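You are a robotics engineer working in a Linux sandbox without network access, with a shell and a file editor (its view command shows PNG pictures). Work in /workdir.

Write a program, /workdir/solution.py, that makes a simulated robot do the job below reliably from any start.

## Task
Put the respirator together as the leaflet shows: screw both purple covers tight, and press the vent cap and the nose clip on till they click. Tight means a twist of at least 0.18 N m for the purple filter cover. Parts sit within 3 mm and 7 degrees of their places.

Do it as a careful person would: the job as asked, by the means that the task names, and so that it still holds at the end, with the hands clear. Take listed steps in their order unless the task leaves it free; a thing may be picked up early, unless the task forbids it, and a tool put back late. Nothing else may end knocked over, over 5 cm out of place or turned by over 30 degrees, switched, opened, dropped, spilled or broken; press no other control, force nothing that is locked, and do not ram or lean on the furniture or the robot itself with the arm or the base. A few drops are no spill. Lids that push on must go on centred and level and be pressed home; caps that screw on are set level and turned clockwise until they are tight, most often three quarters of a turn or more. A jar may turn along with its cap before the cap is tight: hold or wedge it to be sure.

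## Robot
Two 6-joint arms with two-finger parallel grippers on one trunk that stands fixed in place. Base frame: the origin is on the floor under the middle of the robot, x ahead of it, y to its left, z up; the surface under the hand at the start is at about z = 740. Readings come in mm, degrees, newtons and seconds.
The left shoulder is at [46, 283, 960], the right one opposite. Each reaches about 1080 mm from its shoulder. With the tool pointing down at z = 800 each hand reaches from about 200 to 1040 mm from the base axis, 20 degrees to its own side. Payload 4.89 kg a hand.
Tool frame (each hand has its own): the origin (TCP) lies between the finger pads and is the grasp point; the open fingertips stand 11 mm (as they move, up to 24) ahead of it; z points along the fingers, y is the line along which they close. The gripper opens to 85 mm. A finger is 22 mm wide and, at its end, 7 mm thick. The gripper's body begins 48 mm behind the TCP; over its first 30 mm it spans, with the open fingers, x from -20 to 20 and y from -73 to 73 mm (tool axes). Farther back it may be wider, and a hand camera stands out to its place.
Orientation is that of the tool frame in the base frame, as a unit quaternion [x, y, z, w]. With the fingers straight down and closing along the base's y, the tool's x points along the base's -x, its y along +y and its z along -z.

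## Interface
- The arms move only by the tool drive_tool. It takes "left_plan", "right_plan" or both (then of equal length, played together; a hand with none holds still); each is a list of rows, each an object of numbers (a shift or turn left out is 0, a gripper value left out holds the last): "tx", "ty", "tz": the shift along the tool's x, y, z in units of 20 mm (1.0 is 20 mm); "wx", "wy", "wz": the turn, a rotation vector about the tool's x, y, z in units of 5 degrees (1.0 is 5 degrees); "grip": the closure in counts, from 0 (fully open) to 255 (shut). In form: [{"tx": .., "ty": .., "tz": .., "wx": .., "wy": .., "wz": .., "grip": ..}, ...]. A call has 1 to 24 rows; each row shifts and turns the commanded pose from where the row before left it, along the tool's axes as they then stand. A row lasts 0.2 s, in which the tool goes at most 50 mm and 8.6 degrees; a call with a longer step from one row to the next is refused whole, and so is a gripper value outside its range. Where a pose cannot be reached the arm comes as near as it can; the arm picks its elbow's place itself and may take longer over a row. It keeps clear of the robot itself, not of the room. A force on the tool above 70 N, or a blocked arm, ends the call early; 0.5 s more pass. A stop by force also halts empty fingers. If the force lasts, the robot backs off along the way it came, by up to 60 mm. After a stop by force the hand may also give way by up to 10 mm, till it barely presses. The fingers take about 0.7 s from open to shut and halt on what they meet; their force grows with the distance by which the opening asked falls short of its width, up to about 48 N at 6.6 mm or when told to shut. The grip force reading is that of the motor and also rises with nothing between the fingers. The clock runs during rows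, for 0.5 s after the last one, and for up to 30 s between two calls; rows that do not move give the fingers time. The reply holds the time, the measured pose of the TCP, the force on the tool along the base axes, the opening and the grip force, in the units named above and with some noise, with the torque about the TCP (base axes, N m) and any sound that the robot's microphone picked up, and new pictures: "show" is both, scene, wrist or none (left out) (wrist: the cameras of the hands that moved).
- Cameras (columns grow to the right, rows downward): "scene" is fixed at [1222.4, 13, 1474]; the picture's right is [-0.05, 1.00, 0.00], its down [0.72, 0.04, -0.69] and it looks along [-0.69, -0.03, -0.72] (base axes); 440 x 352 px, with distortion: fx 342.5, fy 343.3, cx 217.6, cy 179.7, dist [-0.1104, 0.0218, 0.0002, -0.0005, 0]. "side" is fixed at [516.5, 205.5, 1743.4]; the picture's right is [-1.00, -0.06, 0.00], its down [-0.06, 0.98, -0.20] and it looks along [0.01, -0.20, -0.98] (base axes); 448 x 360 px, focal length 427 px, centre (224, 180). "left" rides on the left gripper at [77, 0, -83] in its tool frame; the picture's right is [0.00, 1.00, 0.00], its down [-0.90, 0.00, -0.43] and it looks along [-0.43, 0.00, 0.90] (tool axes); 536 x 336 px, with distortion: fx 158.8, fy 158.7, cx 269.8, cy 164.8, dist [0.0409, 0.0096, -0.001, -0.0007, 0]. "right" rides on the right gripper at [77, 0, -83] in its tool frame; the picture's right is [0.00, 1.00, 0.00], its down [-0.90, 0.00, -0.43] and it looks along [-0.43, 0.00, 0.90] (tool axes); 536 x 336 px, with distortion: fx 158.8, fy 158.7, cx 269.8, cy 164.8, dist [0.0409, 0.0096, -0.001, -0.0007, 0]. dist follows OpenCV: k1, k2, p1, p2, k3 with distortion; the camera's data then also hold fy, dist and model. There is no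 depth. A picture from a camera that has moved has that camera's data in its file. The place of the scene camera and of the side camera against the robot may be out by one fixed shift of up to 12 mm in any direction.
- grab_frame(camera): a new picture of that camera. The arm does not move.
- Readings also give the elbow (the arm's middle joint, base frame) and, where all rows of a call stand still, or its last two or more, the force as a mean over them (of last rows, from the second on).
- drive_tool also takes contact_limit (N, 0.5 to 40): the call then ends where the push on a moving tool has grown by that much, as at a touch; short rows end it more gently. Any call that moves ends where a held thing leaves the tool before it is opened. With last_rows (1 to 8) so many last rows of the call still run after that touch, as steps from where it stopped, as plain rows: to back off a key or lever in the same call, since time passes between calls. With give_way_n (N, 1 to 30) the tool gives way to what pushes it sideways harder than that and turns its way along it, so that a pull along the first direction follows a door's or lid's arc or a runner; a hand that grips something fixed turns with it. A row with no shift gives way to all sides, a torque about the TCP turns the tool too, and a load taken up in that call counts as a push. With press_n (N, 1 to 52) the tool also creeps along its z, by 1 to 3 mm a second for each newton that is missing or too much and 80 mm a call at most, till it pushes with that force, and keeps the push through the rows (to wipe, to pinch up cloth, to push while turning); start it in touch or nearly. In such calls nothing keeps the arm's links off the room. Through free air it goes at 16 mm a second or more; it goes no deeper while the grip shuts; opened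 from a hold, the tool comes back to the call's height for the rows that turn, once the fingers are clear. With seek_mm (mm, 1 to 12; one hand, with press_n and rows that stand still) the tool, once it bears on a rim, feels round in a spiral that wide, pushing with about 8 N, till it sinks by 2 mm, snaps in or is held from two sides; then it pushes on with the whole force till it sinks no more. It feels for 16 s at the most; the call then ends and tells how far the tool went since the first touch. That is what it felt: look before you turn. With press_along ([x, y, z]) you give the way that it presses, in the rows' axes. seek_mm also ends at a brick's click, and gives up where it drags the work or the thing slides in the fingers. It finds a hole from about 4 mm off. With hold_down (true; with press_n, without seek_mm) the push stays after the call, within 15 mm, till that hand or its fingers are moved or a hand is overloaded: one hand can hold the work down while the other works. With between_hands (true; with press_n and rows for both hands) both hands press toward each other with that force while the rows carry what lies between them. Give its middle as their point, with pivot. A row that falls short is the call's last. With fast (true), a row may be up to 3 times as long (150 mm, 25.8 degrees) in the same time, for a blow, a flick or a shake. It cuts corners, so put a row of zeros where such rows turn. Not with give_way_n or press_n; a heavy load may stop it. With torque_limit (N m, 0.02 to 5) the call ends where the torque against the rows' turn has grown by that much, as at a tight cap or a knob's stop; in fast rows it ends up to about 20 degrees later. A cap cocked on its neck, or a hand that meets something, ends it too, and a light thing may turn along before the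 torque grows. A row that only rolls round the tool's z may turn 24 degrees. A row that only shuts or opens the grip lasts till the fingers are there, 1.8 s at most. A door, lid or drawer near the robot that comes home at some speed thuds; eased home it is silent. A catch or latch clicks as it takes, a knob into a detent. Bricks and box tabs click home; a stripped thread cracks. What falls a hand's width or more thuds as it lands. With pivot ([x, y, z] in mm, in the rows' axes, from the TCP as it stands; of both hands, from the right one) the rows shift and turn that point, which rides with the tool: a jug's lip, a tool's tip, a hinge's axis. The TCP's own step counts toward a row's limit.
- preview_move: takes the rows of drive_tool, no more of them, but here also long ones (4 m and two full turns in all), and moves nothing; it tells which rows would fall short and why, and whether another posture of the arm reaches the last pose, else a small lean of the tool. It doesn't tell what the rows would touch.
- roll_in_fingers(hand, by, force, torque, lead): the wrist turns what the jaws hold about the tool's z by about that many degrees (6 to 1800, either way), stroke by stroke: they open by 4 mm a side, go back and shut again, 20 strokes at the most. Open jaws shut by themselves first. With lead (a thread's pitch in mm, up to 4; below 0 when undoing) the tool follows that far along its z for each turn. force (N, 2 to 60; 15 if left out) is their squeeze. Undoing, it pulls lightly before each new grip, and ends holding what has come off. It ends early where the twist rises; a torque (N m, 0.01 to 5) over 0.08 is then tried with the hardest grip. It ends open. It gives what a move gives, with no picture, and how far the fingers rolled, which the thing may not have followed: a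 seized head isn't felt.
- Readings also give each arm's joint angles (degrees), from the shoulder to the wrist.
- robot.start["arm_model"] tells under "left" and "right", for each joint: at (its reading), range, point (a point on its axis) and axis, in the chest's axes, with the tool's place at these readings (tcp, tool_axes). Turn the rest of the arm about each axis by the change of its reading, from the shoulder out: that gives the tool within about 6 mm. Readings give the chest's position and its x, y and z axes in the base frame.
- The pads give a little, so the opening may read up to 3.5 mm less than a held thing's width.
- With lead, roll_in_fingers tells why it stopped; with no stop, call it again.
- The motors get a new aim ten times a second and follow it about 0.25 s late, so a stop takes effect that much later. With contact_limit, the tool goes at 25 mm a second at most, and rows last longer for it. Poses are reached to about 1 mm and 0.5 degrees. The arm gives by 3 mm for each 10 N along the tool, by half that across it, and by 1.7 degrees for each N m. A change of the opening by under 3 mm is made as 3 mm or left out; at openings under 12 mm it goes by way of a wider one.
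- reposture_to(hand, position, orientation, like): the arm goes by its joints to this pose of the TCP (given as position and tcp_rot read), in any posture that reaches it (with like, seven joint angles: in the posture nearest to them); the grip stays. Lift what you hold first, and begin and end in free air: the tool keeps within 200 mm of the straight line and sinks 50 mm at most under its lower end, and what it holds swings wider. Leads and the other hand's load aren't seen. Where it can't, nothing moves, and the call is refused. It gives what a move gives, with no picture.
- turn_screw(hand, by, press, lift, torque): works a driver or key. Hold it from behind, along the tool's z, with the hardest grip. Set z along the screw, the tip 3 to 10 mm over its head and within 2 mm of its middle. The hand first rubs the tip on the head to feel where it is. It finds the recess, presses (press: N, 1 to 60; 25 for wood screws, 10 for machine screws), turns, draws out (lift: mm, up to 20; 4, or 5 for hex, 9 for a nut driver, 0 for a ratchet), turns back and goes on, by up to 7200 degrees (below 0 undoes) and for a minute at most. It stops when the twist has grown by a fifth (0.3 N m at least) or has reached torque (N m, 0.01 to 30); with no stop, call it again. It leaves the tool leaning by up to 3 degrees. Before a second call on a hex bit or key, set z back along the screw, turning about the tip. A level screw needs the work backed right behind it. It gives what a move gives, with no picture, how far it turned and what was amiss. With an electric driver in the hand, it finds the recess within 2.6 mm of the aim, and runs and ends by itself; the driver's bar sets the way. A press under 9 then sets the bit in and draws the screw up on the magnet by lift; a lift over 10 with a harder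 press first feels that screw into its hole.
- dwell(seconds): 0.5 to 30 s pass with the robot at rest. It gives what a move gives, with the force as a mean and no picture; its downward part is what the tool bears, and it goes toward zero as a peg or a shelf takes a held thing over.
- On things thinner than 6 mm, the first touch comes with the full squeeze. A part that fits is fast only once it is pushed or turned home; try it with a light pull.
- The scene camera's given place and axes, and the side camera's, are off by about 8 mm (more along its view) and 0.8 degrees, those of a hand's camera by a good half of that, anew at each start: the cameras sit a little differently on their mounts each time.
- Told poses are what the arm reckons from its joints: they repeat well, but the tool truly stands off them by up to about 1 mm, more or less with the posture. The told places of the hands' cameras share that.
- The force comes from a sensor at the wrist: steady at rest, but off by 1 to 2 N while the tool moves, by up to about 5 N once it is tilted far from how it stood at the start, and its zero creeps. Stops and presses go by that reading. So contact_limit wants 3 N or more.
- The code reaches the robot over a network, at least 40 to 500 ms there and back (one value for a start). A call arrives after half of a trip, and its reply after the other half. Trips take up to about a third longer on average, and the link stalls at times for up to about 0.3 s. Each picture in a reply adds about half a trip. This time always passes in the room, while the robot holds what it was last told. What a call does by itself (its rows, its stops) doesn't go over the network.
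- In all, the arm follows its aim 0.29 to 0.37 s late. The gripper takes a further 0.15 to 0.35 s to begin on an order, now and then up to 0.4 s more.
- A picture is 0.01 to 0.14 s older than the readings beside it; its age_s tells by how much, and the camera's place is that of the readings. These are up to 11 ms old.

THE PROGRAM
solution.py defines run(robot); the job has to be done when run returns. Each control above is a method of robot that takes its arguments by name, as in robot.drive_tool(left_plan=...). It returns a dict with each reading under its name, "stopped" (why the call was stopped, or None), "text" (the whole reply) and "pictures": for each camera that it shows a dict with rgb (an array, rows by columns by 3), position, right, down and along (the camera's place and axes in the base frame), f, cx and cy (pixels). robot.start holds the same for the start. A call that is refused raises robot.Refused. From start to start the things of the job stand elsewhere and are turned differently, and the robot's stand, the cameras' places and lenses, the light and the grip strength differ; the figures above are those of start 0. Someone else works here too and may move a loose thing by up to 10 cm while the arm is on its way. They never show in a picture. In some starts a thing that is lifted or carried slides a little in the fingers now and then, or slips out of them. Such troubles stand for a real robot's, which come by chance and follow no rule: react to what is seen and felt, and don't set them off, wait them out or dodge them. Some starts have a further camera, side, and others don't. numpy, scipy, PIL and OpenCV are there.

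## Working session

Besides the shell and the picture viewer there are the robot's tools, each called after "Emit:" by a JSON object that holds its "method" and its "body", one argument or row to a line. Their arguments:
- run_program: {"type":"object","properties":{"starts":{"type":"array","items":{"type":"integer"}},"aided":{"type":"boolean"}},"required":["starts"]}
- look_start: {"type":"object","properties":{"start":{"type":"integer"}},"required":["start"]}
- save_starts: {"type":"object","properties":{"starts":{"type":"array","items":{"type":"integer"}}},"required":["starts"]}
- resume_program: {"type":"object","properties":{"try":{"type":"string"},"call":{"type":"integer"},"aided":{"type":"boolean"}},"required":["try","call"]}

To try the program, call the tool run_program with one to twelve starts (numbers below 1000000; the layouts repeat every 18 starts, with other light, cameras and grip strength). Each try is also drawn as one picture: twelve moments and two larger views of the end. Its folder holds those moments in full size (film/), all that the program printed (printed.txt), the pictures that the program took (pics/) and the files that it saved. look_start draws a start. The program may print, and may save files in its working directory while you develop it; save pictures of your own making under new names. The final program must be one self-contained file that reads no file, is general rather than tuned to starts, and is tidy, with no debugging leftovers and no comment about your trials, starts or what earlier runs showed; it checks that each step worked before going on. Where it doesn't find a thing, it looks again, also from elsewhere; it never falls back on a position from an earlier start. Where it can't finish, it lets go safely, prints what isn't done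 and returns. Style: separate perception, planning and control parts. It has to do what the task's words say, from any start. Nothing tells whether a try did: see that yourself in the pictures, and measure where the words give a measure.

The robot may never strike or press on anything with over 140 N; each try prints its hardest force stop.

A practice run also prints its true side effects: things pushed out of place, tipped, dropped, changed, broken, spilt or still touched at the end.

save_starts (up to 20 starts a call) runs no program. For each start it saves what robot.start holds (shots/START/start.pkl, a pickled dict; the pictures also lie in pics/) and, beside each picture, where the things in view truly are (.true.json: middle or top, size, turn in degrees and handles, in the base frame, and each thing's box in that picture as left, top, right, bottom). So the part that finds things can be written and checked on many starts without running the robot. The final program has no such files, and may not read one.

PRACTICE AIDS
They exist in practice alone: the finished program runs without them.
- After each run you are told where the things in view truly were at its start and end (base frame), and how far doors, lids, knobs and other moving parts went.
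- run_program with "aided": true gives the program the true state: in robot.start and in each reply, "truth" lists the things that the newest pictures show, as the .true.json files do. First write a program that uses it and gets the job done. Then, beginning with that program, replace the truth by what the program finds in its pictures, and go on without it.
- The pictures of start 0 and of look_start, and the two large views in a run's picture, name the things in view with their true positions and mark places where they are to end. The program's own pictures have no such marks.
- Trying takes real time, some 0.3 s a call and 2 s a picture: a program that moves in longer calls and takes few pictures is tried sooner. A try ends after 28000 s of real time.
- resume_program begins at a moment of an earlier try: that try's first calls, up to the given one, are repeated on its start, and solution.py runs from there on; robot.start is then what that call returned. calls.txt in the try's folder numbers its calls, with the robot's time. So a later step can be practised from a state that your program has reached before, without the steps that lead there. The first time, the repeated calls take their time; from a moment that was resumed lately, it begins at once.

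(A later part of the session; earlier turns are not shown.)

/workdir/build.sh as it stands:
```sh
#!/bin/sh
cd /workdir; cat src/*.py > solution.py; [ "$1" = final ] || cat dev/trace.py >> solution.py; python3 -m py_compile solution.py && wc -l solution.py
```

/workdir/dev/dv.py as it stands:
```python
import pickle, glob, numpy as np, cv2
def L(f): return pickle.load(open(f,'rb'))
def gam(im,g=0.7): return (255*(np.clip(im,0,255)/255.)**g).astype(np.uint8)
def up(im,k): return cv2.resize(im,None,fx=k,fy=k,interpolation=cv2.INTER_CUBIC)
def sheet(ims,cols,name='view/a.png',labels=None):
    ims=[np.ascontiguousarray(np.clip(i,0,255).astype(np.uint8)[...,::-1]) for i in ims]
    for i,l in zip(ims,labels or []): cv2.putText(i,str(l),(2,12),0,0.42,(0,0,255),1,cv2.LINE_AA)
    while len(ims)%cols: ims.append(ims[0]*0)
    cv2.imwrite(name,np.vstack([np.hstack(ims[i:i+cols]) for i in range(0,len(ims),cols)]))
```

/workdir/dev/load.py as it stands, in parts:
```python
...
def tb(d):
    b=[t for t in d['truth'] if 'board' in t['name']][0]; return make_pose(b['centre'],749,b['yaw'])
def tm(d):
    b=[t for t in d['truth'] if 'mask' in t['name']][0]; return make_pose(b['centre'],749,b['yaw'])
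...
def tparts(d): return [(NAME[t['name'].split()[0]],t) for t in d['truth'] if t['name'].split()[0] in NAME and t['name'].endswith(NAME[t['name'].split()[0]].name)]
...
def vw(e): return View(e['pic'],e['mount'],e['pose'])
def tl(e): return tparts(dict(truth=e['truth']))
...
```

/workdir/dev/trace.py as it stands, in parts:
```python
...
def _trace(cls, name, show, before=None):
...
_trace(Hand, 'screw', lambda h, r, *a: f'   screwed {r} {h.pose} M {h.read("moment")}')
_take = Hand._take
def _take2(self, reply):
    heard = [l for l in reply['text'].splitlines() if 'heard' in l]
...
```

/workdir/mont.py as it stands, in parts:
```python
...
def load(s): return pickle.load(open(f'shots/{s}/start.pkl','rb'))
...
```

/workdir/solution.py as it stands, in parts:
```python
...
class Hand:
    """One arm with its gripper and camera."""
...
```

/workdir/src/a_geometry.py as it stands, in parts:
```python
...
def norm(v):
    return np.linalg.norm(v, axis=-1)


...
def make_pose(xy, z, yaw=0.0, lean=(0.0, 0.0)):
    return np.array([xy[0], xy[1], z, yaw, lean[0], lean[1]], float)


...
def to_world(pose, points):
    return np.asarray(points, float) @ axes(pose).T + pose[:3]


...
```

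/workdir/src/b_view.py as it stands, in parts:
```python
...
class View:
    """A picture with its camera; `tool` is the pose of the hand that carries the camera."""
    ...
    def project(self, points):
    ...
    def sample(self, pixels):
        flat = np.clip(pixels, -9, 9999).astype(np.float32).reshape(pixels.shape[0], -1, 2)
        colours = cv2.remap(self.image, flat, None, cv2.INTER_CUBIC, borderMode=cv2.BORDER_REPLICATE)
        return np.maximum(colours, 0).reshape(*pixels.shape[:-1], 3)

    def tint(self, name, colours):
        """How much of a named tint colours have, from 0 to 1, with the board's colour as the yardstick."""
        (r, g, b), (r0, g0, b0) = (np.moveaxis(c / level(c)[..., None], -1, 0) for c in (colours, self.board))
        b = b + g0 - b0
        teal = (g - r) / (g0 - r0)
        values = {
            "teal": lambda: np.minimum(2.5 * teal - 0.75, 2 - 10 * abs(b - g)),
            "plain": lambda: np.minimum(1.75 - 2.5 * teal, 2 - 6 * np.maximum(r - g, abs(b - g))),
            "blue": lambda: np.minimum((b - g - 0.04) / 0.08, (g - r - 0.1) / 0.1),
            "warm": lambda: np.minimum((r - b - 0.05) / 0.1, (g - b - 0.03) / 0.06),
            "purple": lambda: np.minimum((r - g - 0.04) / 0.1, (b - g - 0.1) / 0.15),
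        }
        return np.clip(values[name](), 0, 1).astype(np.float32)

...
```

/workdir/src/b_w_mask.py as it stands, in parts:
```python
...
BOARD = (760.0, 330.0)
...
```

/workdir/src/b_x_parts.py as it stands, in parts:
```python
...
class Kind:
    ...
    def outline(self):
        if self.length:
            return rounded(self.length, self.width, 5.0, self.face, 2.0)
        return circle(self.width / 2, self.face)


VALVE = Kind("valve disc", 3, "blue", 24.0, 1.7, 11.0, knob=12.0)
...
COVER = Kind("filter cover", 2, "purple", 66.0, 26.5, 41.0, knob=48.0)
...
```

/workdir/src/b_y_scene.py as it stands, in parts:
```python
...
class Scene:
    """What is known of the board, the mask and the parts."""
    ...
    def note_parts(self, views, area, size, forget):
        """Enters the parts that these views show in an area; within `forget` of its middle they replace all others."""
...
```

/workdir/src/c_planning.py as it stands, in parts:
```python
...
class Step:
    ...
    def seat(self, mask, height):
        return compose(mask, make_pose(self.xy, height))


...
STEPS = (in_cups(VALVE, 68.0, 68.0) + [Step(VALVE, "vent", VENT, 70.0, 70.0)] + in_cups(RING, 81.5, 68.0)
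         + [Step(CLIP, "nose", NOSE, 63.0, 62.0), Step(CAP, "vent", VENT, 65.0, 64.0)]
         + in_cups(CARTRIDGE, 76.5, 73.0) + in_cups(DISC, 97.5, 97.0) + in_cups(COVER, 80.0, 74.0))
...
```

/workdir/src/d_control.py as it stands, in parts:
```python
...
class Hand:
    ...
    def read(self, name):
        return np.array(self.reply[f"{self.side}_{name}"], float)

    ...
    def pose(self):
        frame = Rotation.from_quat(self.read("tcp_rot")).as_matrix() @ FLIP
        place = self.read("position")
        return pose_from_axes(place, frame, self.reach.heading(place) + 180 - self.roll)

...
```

View /workdir/view/a.png

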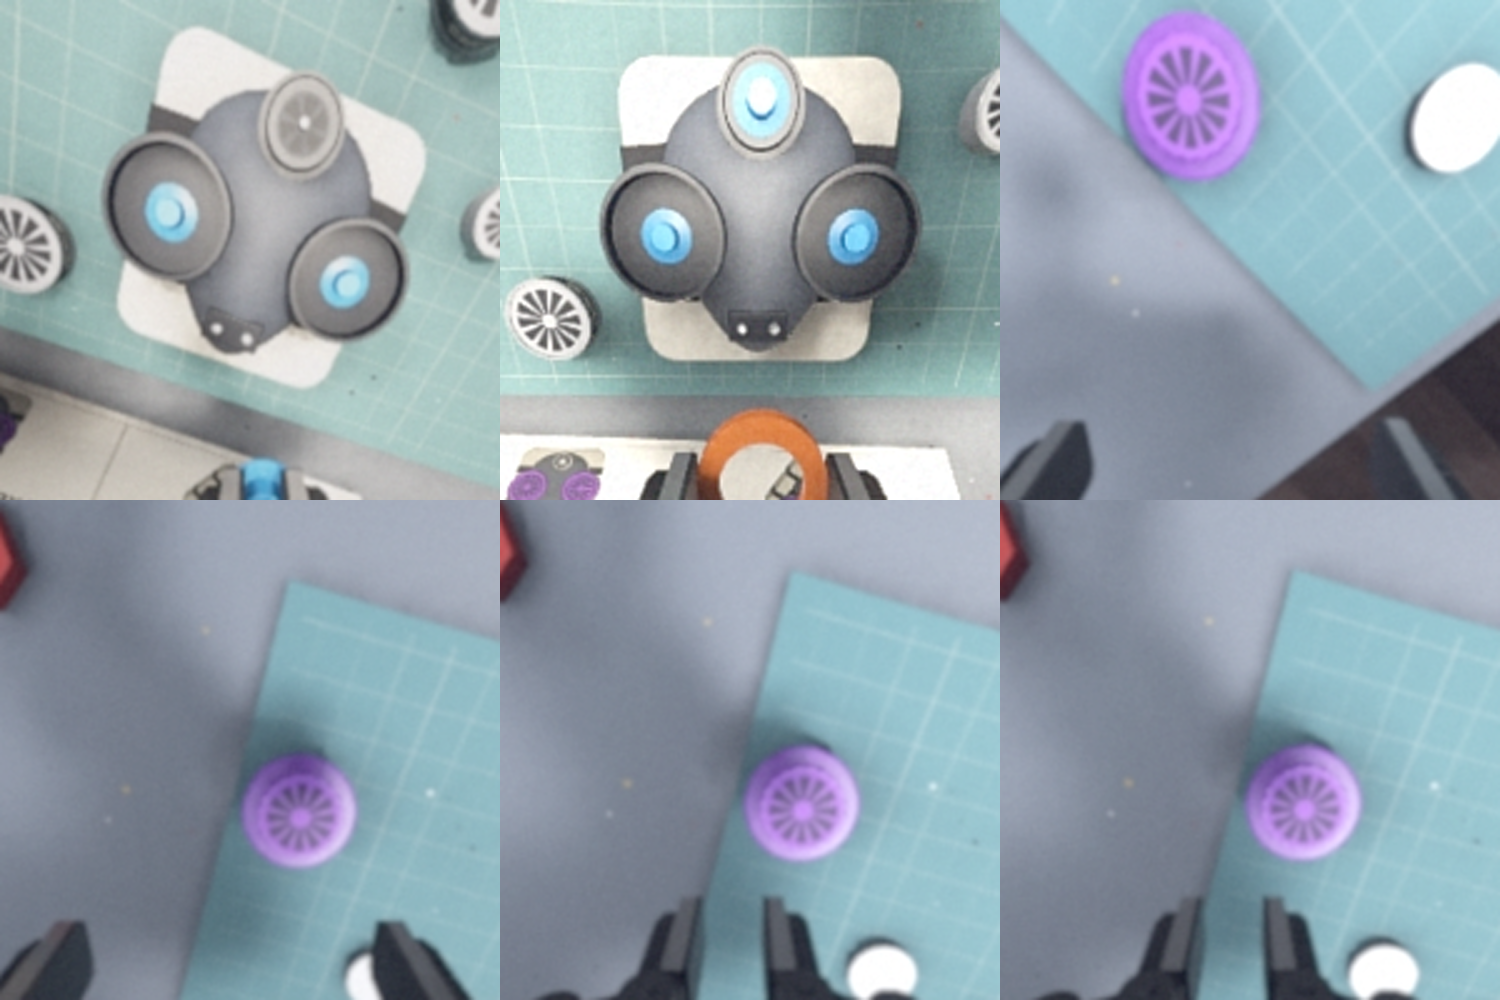

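```bash
cd /workdir && cat > dev/t_det.py <<'E'
# detection check: sweeps and close looks against truth
exec(open('dev/load.py').read())
from multiprocessing import Pool
def one(f):
    d=L(f); log=d['log']; out=[]
    mounts={e['side']:e['mount'] for e in log}
    sc=Scene(tb(d['start']) if any('board' in t['name'] for t in d['start']['truth']) else log[-1]['board']); sc.mask=tm(d['start'])
    def judge(parts,truth,near=None):
        r=[]
        for k,t in truth:
            if t['centre'][2]>790 or (near is not None and norm(near[:2]-t['centre'][:2])>50): continue
            m=[p for p in parts if p.kind is k and norm(p.pose[:2]-t['centre'][:2])<8]
            if not m or m[0].score<.6: r.append(f"MISS {k.name} {t['centre'][:2]} {m[0].score if m else 0:.2f}")
        for p in parts:
            if not any(p.kind is k and norm(p.pose[:2]-t['centre'][:2])<8 for k,t in truth) and p.score>.3: r.append(f"FALSE {p.kind.name} {p.pose[:2].round()} {p.score:.2f}")
        return r
    sc.note_parts([View(e['pic'],mounts[e['side']],e['pose']) for e in log[:6]],sc.board,np.add(BOARD,60),np.inf)
    out.append(f.split('/')[1]+' sweep '+'; '.join(judge(sc.parts,tparts(d['start']))))
    if CLOSE:
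      for i,e in enumerate(log):
        if e['tag']=='locate':
            v=vw(e); truth=tl(e); c=min([np.array(t['centre']) for k,t in truth],key=lambda c:norm(c[:2]-v.eye[:2])); sc.parts=[]
            sc.note_parts([v],make_pose(c,749),(260,260),50); r=judge(sc.parts,truth,c)
            if r: out.append(f'   {i} '+'; '.join(r))
    return '\n'.join(out)
CLOSE=sys.argv[1]=='1'
with Pool(2) as p:
    for r in p.imap(one,sorted(sum([glob.glob(a+'/data.pkl') for a in sys.argv[2:]],[]))): print(r,flush=True)
E
OMP_NUM_THREADS=1 python3 dev/t_det.py 0 "runs/018*" "runs/019*"
```

```text
018_start1 sweep MISS vent cap [1018.0, 54.0] 0.48
018_start2 sweep MISS filter cartridge [614.0, 153.0] 0.32
018_start3 sweep 
018_start4 sweep MISS filter cartridge [704.0, 227.0] 0.47; MISS filter cartridge [354.0, -124.0] 0.53
018_start5 sweep MISS vent cap [667.0, 213.0] 0.33
018_start6 sweep 
019_start1 sweep MISS vent cap [1018.0, 54.0] 0.47
019_start10 sweep 
019_start11 sweep MISS filter cartridge [805.0, 255.0] 0.53
019_start12 sweep FALSE nose clip [ 721. -308.] 0.57
019_start13 sweep MISS filter cartridge [504.0, 163.0] 0.57
019_start14 sweep 
019_start16 sweep 
019_start2 sweep MISS filter cartridge [614.0, 153.0] 0.31
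019_start6 sweep 
019_start7 sweep 
019_start8 sweep FALSE valve disc [ 360. -292.] 0.32
019_start9 sweep MISS vent cap [658.0, 59.0] 0.31
```

```bash
cd /workdir && python3 - <<'E'
exec(open('/workdir/dev/load.py').read())
d=L('/workdir/runs/019_start14/data.pkl'); log=d['log']
mounts={e['side']:e['mount'] for e in log}
sc=Scene(log[-1]['board']); sc.mask=log[-1]['mask']
sc.note_parts([View(e['pic'],mounts[e['side']],e['pose']) for e in log[:6]],sc.board,np.add(BOARD,60),np.inf)
show=lambda:print([(p.kind.name[:8],p.pose[:2].round(),round(float(p.score),2)) for p in sc.parts if p.kind in(VALVE,COVER)])
show(); print(sc.board)
sc.note_parts([vw(log[30])],make_pose((468,-40),749),(260,260),50); show()
for i in (35,36):
    sc.note_parts([vw(log[i])],make_pose((935,155),749),(260,260),50); show()
sheet([gam(e['pic']['rgb']) for e in log[:6]]+[gam(log[30]['pic']['rgb'])],3)
E
```

```text
[('filter c', array([954., 134.]), 1.0), ('valve di', array([468., -42.]), 0.98), ('valve di', array([ 614., -157.]), 0.89), ('filter c', array([ 377., -171.]), 0.79), ('valve di', array([538., -52.]), 0.79), ('valve di', array([932., 167.]), 0.25), ('valve di', array([1000.,  133.]), 0.24), ('valve di', array([958., 175.]), 0.23), ('valve di', array([989., 102.]), 0.21)]
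[682. -72. 749. 225.   0.   0.]
[('valve di', array([468., -42.]), 0.72), ('filter c', array([954., 134.]), 1.0), ('valve di', array([ 614., -157.]), 0.89), ('filter c', array([ 377., -171.]), 0.79), ('valve di', array([538., -52.]), 0.79), ('valve di', array([932., 167.]), 0.25), ('valve di', array([1000.,  133.]), 0.24), ('valve di', array([958., 175.]), 0.23), ('valve di', array([989., 102.]), 0.21)]
[('filter c', array([953., 133.]), 1.0), ('valve di', array([468., -42.]), 0.72), ('valve di', array([ 614., -157.]), 0.89), ('filter c', array([ 377., -171.]), 0.79), ('valve di', array([538., -52.]), 0.79), ('valve di', array([1000.,  133.]), 0.24), ('valve di', array([989., 102.]), 0.21)]
[('filter c', array([955., 135.]), 0.99), ('valve di', array([967., 171.]), 0.23), ('valve di', array([468., -42.]), 0.72), ('valve di', array([ 614., -157.]), 0.89), ('filter c', array([ 377., -171.]), 0.79), ('valve di', array([538., -52.]), 0.79), ('valve di', array([1000.,  133.]), 0.24), ('valve di', array([989., 102.]), 0.21)]
```

View /workdir/view/a.png

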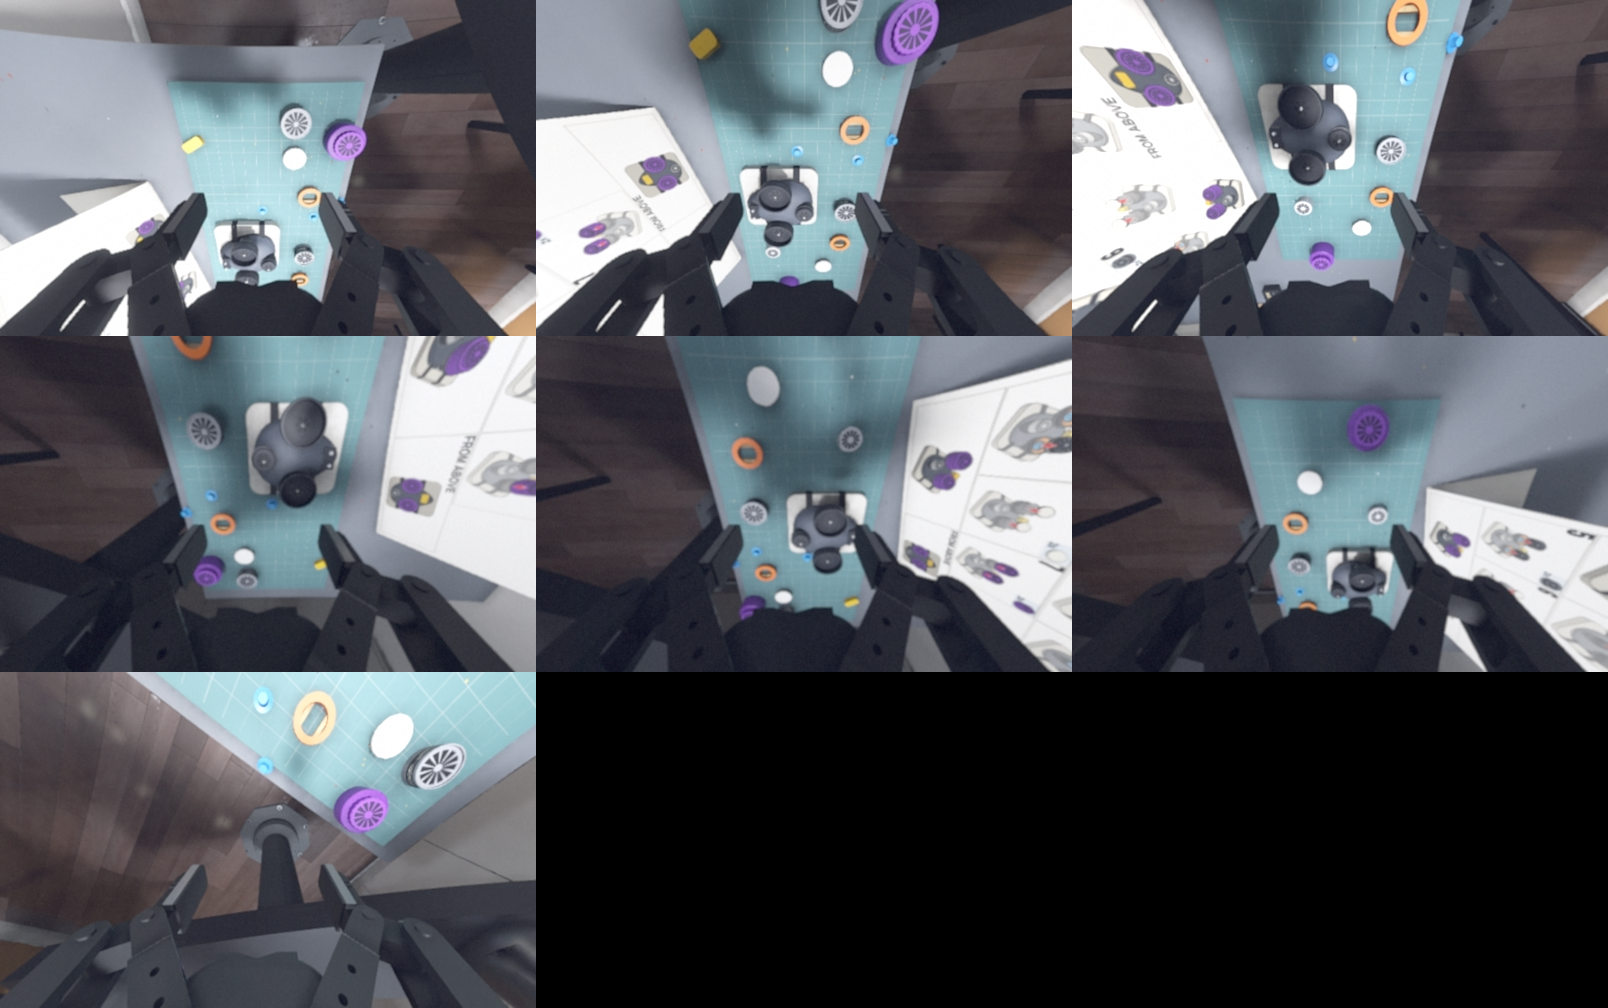

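```bash
cd /workdir && python3 - <<'E'
s=open('dev/trace.py').read()
s=s.replace("_take = Hand._take\n","_trace(Job, 'choose_hand', lambda j, r, p, s: f'   choose {r.side} {p.pose[:2]} of ' + ' '.join(f'{q.pose[:2]}{q.score:.2f}' for q in j.scene.parts if q.kind is p.kind))\n_take = Hand._take\n")
open('dev/trace.py','w').write(s)
E
./build.sh; echo "STEPS = STEPS[:2]; TRIES = 1" >> solution.py
```

```text
1261 solution.py
```

Emit:
{"method": "run_program", "body": {
  "starts": [14],
  "aided": true
}}

```text
start 14: the program ran to its end; ended at 222 s after 131 calls; force stops 0; side effects: none; picture: runs/020_start14/film.png
truly, at the start (base frame, mm): respirator mask middle [716.0, -108.0, 789.0], turned -135.0 degrees; blue valve disc middle [614.0, -156.0, 754.0], turned -4.0 degrees; blue valve disc middle [468.0, -40.0, 750.0], turned 130.0 degrees; blue valve disc middle [540.0, -54.0, 754.0], turned -60.0 degrees; orange sealing ring middle [720.0, 100.0, 759.0], turned -135.0 degrees; grey filter cartridge middle [637.0, 21.0, 762.0], turned 116.0 degrees; white filter disc middle [815.0, 139.0, 759.0], turned -135.0 degrees; orange sealing ring middle [508.0, -112.0, 759.0], turned -135.0 degrees; grey filter cartridge middle [421.0, -260.0, 762.0], turned 66.0 degrees; white filter disc middle [469.0, -207.0, 759.0], turned -135.0 degrees; purple filter cover middle [955.0, 133.0, 769.0], turned -75.0 degrees; purple filter cover middle [381.0, -172.0, 769.0], turned -28.0 degrees; silver vent cap middle [862.0, -8.0, 759.0], turned 28.0 degrees; yellow nose clip middle [588.0, -367.0, 755.0], turned 166.0 degrees; teal project board middle [681.0, -73.0, 748.0], turned -135.0 degrees
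truly, at the end (base frame, mm): respirator mask middle [716.0, -108.0, 789.0], turned -135.0 degrees; blue valve disc middle [614.0, -156.0, 754.0], turned -4.0 degrees; blue valve disc middle [683.0, -141.0, 822.0], turned 129.0 degrees; blue valve disc middle [540.0, -54.0, 754.0], turned -60.0 degrees; orange sealing ring middle [720.0, 100.0, 759.0], turned -135.0 degrees; grey filter cartridge middle [637.0, 21.0, 762.0], turned 116.0 degrees; white filter disc middle [815.0, 139.0, 759.0], turned -135.0 degrees; orange sealing ring middle [508.0, -112.0, 759.0], turned -135.0 degrees; grey filter cartridge middle [421.0, -260.0, 762.0], turned 66.0 degrees; white filter disc middle [469.0, -207.0, 759.0], turned -135.0 degrees; purple filter cover middle [955.0, 133.0, 769.0], turned -75.0 degrees; purple filter cover middle [381.0, -172.0, 769.0], turned -28.0 degrees; silver vent cap middle [862.0, -8.0, 759.0], turned 28.0 degrees; yellow nose clip middle [588.0, -367.0, 755.0], turned 166.0 degrees; small red hexagon middle [1162.0, 224.0, 748.0], turned -135.0 degrees; black packet middle [1221.0, 156.0, 749.0], turned -132.0 degrees
last step 1 cpu 29 pics 37 | s1[37] !pick: Failed the valve disc can't be reached
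```

```bash
cd /workdir && cat runs/020_start14/trace.txt | cut -c1-260
```

```text
calibrated left [ 4.4  3.8 -3.9 -0.4  0.6  0.1] mask [ 715.3 -107.7  749.   225.1    0.     0. ]
calibrated right [ 4.8  0.5 -2.7 -0.3  0.4 -0. ] mask [ 715.2 -108.2  749.   225.2    0.     0. ]
stock sealring:1.00 filtcove:1.00 filtdisc:1.00 filtcart:1.00 ventcap:0.98 sealring:0.98 valvdisc:0.97 noseclip:0.95 filtcart:0.95 filtdisc:0.93 valvdisc:0.89 filtcove:0.80 valvdisc:0.79 valvdisc:0.25 valvdisc:0.25 valvdisc:0.24 valvdisc:0.21
   choose right [ 614.1 -156.9] of [468.5 -42.3]0.97 [ 614.1 -156.9]0.89 [537.8 -52.2]0.79 [930.9 165.6]0.25 [998.8 137.3]0.25 [957.8 175.5]0.24 [990.3 103.4]0.21
   choose right [537.8 -52.2] of [468.5 -42.3]0.97 [537.8 -52.2]0.79 [930.9 165.6]0.25 [998.8 137.3]0.25 [957.8 175.5]0.24 [990.3 103.4]0.21
   choose right [468.5 -42.3] of [468.5 -42.3]0.97 [930.9 165.6]0.25 [998.8 137.3]0.25 [957.8 175.5]0.24 [990.3 103.4]0.21
[33] t=179 pick valve disc right at [439.5 -11.3 809.4 314.3  23.2 -23.8] hold [ 0.   0.  26.2  0.   0.   0. ] w=12.4 g=16.7
   aim [ 682.7 -140.5  843.2  315.2   -0.    -0. ]
      feel True [0.3 0.2 3. ] F [-0.8  0.   3.2]
   proud -0.7 clicked False
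   choose left [930.9 165.6] of [930.9 165.6]0.25 [998.8 137.3]0.25 [957.8 175.5]0.24 [990.3 103.4]0.21
   choose left [998.8 137.3] of [998.8 137.3]0.25 [990.3 103.4]0.21
  !pick: Failed the valve disc can't be reached
```

```bash
cd /workdir && python3 - <<'E'
exec(open('/workdir/dev/load.py').read())
d=L('/workdir/runs/020_start14/data.pkl'); log=d['log']
ims=[]
for i in (28,29,30):
    v=vw(log[i]); ims+= [up(log[i]['pic']['rgb'][20:200,150:390],2.2)]; print(v.board)
for i in (28,29,30):
    v=vw(log[i]); ims+= [up(np.repeat((255*v.tint('blue',v.image))[20:200,150:390,None],3,2),2.2)]
    for k,t in tl(log[i]):
        if k is VALVE: print(i,v.sample(v.project(np.array([[[*t['centre'][:2],760]],[[t['centre'][0]+9,t['centre'][1],751]],[[t['centre'][0]-9,t['centre'][1],751]]])))[:,0].round().tolist())
sheet(ims,3)
E
```

```text
[148.77 198.41 207.59]
[150.9  201.03 209.55]
[146.33 197.21 206.24]
28 [[241.0, 255.0, 255.0], [150.0, 226.0, 254.0], [195.0, 249.0, 255.0]]
28 [[133.0, 214.0, 245.0], [106.0, 197.0, 246.0], [106.0, 165.0, 197.0]]
28 [[187.0, 249.0, 255.0], [189.0, 243.0, 255.0], [150.0, 229.0, 253.0]]
29 [[185.0, 250.0, 255.0], [184.0, 251.0, 255.0], [161.0, 239.0, 254.0]]
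29 [[54.0, 139.0, 212.0], [59.0, 144.0, 214.0], [66.0, 106.0, 150.0]]
29 [[242.0, 255.0, 255.0], [174.0, 239.0, 255.0], [186.0, 244.0, 255.0]]
30 [[177.0, 222.0, 230.0], [172.0, 221.0, 230.0], [168.0, 221.0, 230.0]]
30 [[125.0, 227.0, 255.0], [116.0, 218.0, 254.0], [122.0, 194.0, 234.0]]
30 [[186.0, 245.0, 255.0], [129.0, 223.0, 252.0], [204.0, 246.0, 256.0]]
```

View /workdir/view/a.png

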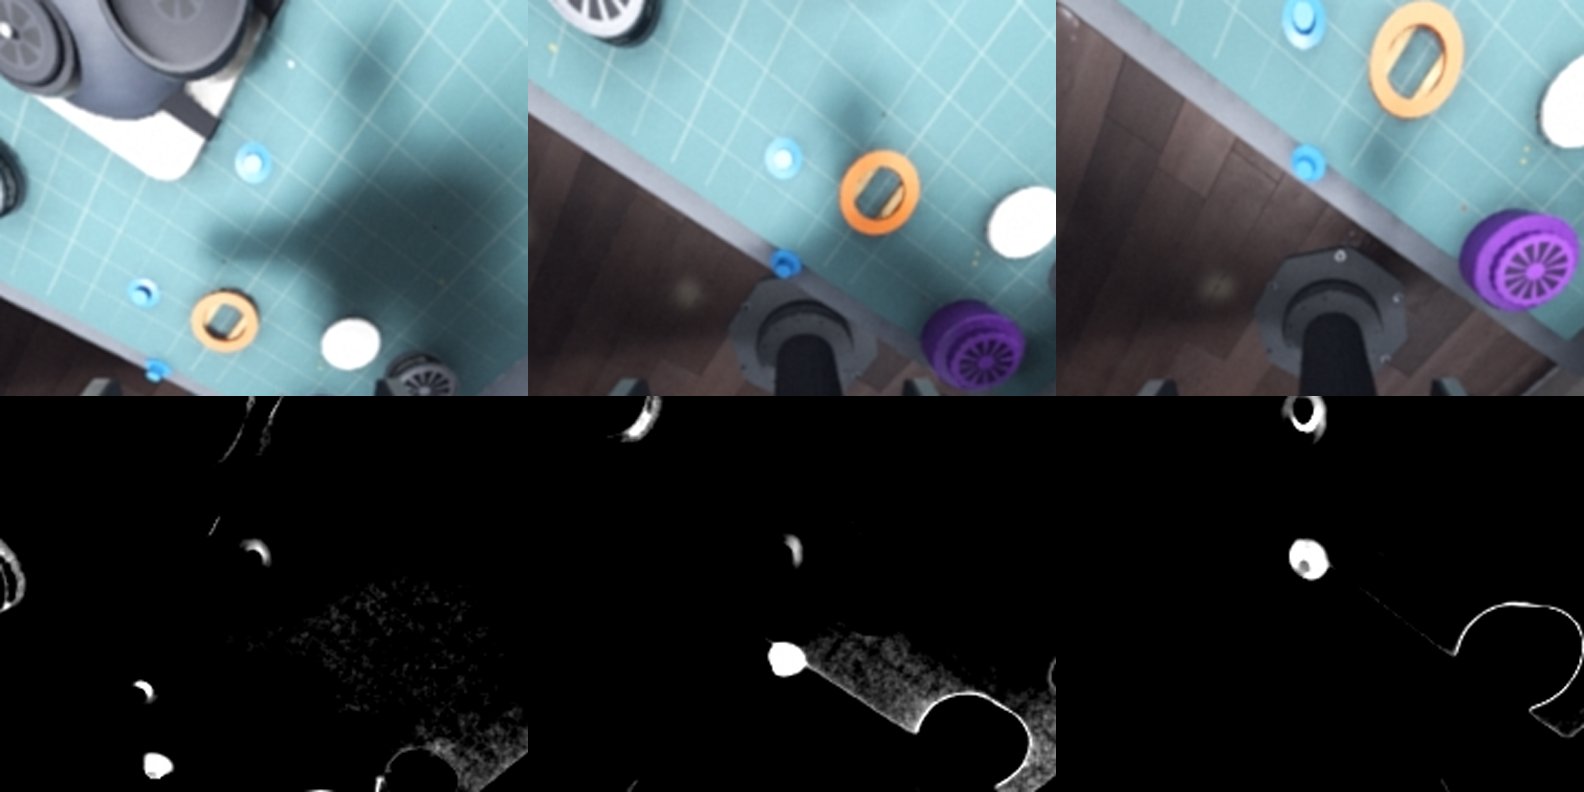

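```bash
cd /workdir && python3 - <<'E'
p='src/b_view.py'; s=open(p).read()
s=s.replace('''            "blue": lambda: np.minimum((b - g - 0.04) / 0.08, (g - r - 0.1) / 0.1),''','''            "blue": lambda: np.minimum(np.maximum((b - g - 0.07) / 0.08, (colours[..., 2] - 243) / 8), (g - r - 0.08) / 0.1),''')
open(p,'w').write(s)
E
cat src/a_geometry.py src/b_view.py src/d_control.py > solution.py; cat >> solution.py <<'E'
def run(robot):
    st=dict(robot.start)
    import pickle
    print(robot.start['text'][:1500])
    print('---')
    r=robot.drive_tool(right_plan=[{"tz":0.1}]*10, contact_limit=4.0); print(r['text'])
    for i in range(2):
        r=robot.drive_tool(right_plan=[{"tz":0.1}]*4, contact_limit=4.0); print(r['stopped'],r['right_position'],r['right_ft_force'])
E
(OMP_NUM_THREADS=1 python3 dev/t_det.py 1 "runs/018*" "runs/019*" "runs/020*" > /tmp/det.txt 2>&1 &)
```

```text
(no output)
```

Emit:
{"method": "resume_program", "body": {
  "try": "019_start10",
  "call": 173
}}

```text
start 10: the program ran to its end; ended at 273 s after 3 calls; force stops 0; side effects: resp valve0 is still touched; picture: runs/021_start10/film.png
truly, at the start (base frame, mm): respirator mask middle [716.0, -37.0, 789.0], turned -135.0 degrees; blue valve disc middle [433.0, -63.0, 754.0], turned 96.0 degrees; blue valve disc middle [635.0, -256.0, 754.0], turned 48.0 degrees; blue valve disc middle [565.0, 125.0, 751.0], turned 63.0 degrees; orange sealing ring middle [720.0, 171.0, 759.0], turned -135.0 degrees; grey filter cartridge middle [660.0, 110.0, 762.0], turned -175.0 degrees; white filter disc middle [815.0, 210.0, 759.0], turned -135.0 degrees; orange sealing ring middle [508.0, -41.0, 759.0], turned -135.0 degrees; grey filter cartridge middle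 [658.0, -170.0, 762.0], turned 33.0 degrees; white filter disc middle [469.0, -136.0, 759.0], turned -135.0 degrees; purple filter cover middle [983.0, 170.0, 769.0], turned -108.0 degrees; purple filter cover middle [477.0, -237.0, 769.0], turned -53.0 degrees; silver vent cap middle [769.0, 99.0, 759.0], turned 94.0 degrees; yellow nose clip middle [538.0, -156.0, 755.0], turned -13.0 degrees; leaflet middle [857.0, -256.0, 873.0], turned -137.0 degrees; teal project board middle [681.0, -2.0, 748.0], turned -135.0 degrees
truly, at the end (base frame, mm): respirator mask middle [716.0, -37.0, 789.0], turned -135.0 degrees; blue valve disc middle [680.0, -1.0, 824.0], turned 89.0 degrees; blue valve disc middle [749.0, -5.0, 822.0], turned 40.0 degrees; blue valve disc middle [684.0, -70.0, 822.0], turned 68.0 degrees; orange sealing ring middle [720.0, 171.0, 759.0], turned -135.0 degrees; grey filter cartridge middle [660.0, 110.0, 762.0], turned -175.0 degrees; white filter disc middle [815.0, 210.0, 759.0], turned -135.0 degrees; orange sealing ring middle [508.0, -41.0, 759.0], turned -135.0 degrees; grey filter cartridge middle [658.0, -170.0, 762.0], turned 33.0 degrees; white filter disc middle [469.0, -136.0, 759.0], turned -135.0 degrees; purple filter cover middle [983.0, 170.0, 769.0], turned -108.0 degrees; purple filter cover middle [477.0, -237.0, 769.0], turned -53.0 degrees; silver vent cap middle [769.0, 99.0, 759.0], turned 94.0 degrees; yellow nose clip middle [538.0, -156.0, 755.0], turned -13.0 degrees; teal project board middle [681.0, -2.0, 748.0], turned -135.0 degrees; leaflet middle [857.0, -256.0, 873.0], turned -137.0 degrees
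time: 268.2
left_position: [419.1, 479.6, 1079.3]
left_tcp_rot: [-0.001, 1.0, 0.0, 0.0]
left_ft_force: [0.0, 0.4, 0.7]
left_moment: [-0.05, 0.0, 0.0]
left_gripper_width: 0.0
left_grip_force: 33.8
left_joint angles: [-31.0, -20.9, 0.0, 116.1, 95.2, 90.1, -30.9]
left_elbow: [-66.0, 335.9, 1356.9]
right_position: [679.7, -0.5, 861.3]
right_tcp_rot: [0.258, 0.966, 0.0, 0.001]
right_ft_force: [0.2, 0.7, 1.2]
right_moment: [-0.06, -0.01, 0.03]
right_gripper_width: 12.0
right_grip_force: 16.9
right_joint angles: [23.8, 41.9, 0.0, 74.2, 116.1, 90.1, 53.7]
right_elbow: [317.0, -299.0, 1276.1]
right joints allow a turn about the tool's z of: [120.0, -220.0]
chest position: [-0.0, 0.1, 960.1]
chest axes: [[1.0, 0.0, 0.0], [0.0, 1.0, 0.0], [0.0, 0.0, 1.0]]
---
time: 270.9
left_position: [419.2, 479.7, 1079.3]
left_tcp_rot: [-0.001, 1.0, 0.0, 0.0]
left_ft_force: [0.5, 0.4, 0.1]
left_moment: [-0.07, 0.07, 0.0]
left_gripper_width: 0.0
left_grip_force: 33.8
left_joint angles: [-31.0, -20.9, 0.0, 116.1, 95.2, 90.1, -30.9]
left_elbow: [-66.0, 335.9, 1356.9]
right_position: [679.1, -0.1, 844.4]
right_tcp_rot: [0.258, 0.966, 0.0, 0.0]
right_ft_force: [-0.7, 1.4, 2.4]
right_moment: [0.0, 0.0, 0.03]
right_gripper_width: 12.0
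right_grip_force: 16.8
right_joint angles: [23.8, 43.0, 0.0, 75.1, 118.1, 90.0, 53.7]
right_elbow: [322.0, -297.0, 1270.9]
right joints allow a turn about the tool's z of: [120.0, -220.0]
chest position: [-0.0, 0.1, 960.1]
chest axes: [[1.0, 0.0, 0.0], [0.0, 1.0, 0.0], [0.0, 0.0, 1.0]]
stopped in row 10 (right hand): the force on the tool changed by as much as was asked; the commanded pose now lies on the row's line, as far along as the tool got
stopped in row 3 (right hand): the force on the tool changed by as much as was asked; the commanded pose now lies on the row's line, as far along as the tool got [679.1, -0.1, 844.7] [-0.7, 0.8, 2.3]
stopped in row 3 (right hand): the force on the tool changed by as much as was asked; the commanded pose now lies on the row's line, as far along as the tool got [679.1, -0.1, 844.9] [0.1, 1.1, 2.0]
```

```bash
cd /workdir && cat /tmp/det.txt; grep -B3 -A2 Dropped runs/019_start9/trace.txt | cut -c1-200; python3 - <<'E'
exec(open('/workdir/dev/load.py').read())
g={}; T={}
for f in sorted(glob.glob('/workdir/runs/019*/data.pkl')):
    d=L(f)
    for i,e in enumerate(d['log']):
        if e['tag']=='aim_at_seat': g.setdefault(STEPS[e['step']].kind.name,[]).append((e['opening'],e['grip']))
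        if e['tag']=='locate_mask' and e['step']>0:
            s=STEPS[e['step']-1]; v=vw(e); k=s.kind
            if e['step']==12 and e['hold'] is None: s=STEPS[12]
            pts=k.outline()[0]*[.8,.8,1]; m=[x['mask'] for x in d['log'][i+1:i+2]] or [e['mask']]
            T.setdefault(k.name,[]).append(v.tint(k.tint,v.sample(v.project(to_world(s.seat(m[0],s.foot),pts))[None])).mean())
for k,v in g.items(): v=np.array(v); print(k,'opening',v[:,0].min(),v[:,0].max(),'grip',np.sort(v[:,1])[:4],v[:,1].max())
for k,v in T.items(): print(k,np.sort(v)[:10])
E
```

```text
018_start1 sweep MISS vent cap [1018.0, 54.0] 0.48
   56 MISS vent cap [1018.0, 54.0] 0.00
   63 MISS vent cap [1018.0, 54.0] 0.00
   70 MISS vent cap [1018.0, 54.0] 0.00
   77 MISS vent cap [1018.0, 54.0] 0.00
   84 MISS vent cap [1018.0, 54.0] 0.00
   91 MISS vent cap [1018.0, 54.0] 0.00
   98 MISS vent cap [1018.0, 54.0] 0.00
018_start2 sweep MISS filter cartridge [614.0, 153.0] 0.32
018_start3 sweep 
   32 FALSE nose clip [694. 221.] 0.70
   48 FALSE filter cover [ 462. -215.] 0.73
   52 FALSE filter cover [874. 240.] 0.63
018_start4 sweep MISS filter cartridge [704.0, 227.0] 0.47; MISS filter cartridge [354.0, -124.0] 0.53
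   75 FALSE filter cover [ 553. -148.] 0.62
018_start5 sweep MISS vent cap [667.0, 213.0] 0.33
   52 MISS vent cap [667.0, 213.0] 0.56
018_start6 sweep 
019_start1 sweep MISS vent cap [1018.0, 54.0] 0.47
   28 FALSE nose clip [767. 121.] 0.63
019_start10 sweep 
019_start11 sweep MISS filter cartridge [805.0, 255.0] 0.53
   28 MISS valve disc [653.0, -133.0] 0.51; FALSE nose clip [557. -65.] 0.67; FALSE nose clip [543. -93.] 0.67
   32 FALSE filter cover [ 606. -338.] 0.69
   39 FALSE nose clip [761. 149.] 0.71; FALSE nose clip [737. 127.] 0.70; FALSE nose clip [553. -63.] 0.70
   69 FALSE filter cover [907.  69.] 0.66
019_start12 sweep FALSE nose clip [ 721. -308.] 0.57
019_start13 sweep MISS filter cartridge [504.0, 163.0] 0.57
   28 FALSE nose clip [ 720. -168.] 0.70
   36 FALSE nose clip [456.  56.] 0.71; FALSE nose clip [472.  82.] 0.65
   64 FALSE nose clip [700. 284.] 0.67
019_start14 sweep 
   28 FALSE nose clip [ 496. -124.] 0.71; FALSE nose clip [516. -98.] 0.65
019_start16 sweep 
   28 FALSE nose clip [711.  83.] 0.69; FALSE nose clip [725. 115.] 0.68
019_start2 sweep MISS filter cartridge [614.0, 153.0] 0.31
   66 MISS filter cartridge [615.0, 153.0] 0.57; FALSE nose clip [725. 179.] 0.60
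019_start6 sweep 
   36 FALSE nose clip [731. 184.] 0.67
019_start7 sweep 
   32 FALSE filter cover [ 382. -156.] 0.68
019_start8 sweep 
   53 FALSE nose clip [720. 105.] 0.60
019_start9 sweep MISS vent cap [658.0, 59.0] 0.31
   52 MISS vent cap [658.0, 59.0] 0.56
020_start14 sweep 
   28 FALSE nose clip [ 496. -124.] 0.71; FALSE nose clip [516. -98.] 0.66
     * 464.1 ['heard: snap']  at [715.2, -107.3, 858.3]
   proud 0.1 clicked True
     * 492.7 [] stopped in row 3 (right hand): the held thing left the tool; the commanded pose is now the measured one at [825.9, -5.5, 830.3]
  !pick: Dropped the part left the fingers
[60] t=511 pick filter cartridge right at [827.3  -4.9 830.4 115.2   0.1  -0.1] hold [-0.   0.  31.6  0.   0.   0. ] w=52.0 g=22.5
   aim [ 719.1 -175.9  857.1  119.8   -0.    -0. ]
valve disc opening 11.5 12.5 grip [16.6 16.8 16.9 17. ] 21.8
sealing ring opening 39.9 42.8 grip [0.1 1.3 1.4 1.4] 3.0
nose clip opening 19.8 20.0 grip [17.7 17.8 18.4 18.5] 27.1
vent cap opening 38.0 38.9 grip [16.9 16.9 17.1 17.7] 22.4
filter cartridge opening 51.2 52.1 grip [16.  16.3 16.6 17. ] 23.3
filter disc opening 45.3 46.1 grip [16.4 16.6 16.6 16.7] 19.1
filter cover opening 65.1 66.1 grip [17.6 18.4 18.5 18.5] 30.9
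valve disc [0.64 0.66 0.75 0.81 0.88 0.92 0.93 0.95 0.98 0.99]
sealing ring [0. 1. 1. 1. 1. 1. 1. 1. 1. 1.]
nose clip [1. 1. 1. 1. 1. 1. 1. 1. 1. 1.]
vent cap [1. 1. 1. 1. 1. 1. 1. 1. 1. 1.]
filter cartridge [1. 1. 1. 1. 1. 1. 1. 1. 1. 1.]
filter disc [0.94 1.   1.   1.   1.   1.   1.   1.   1.   1.  ]
filter cover [0.89 0.9  0.95 0.98 1.   1.   1.   1.   1.   1.  ]
```

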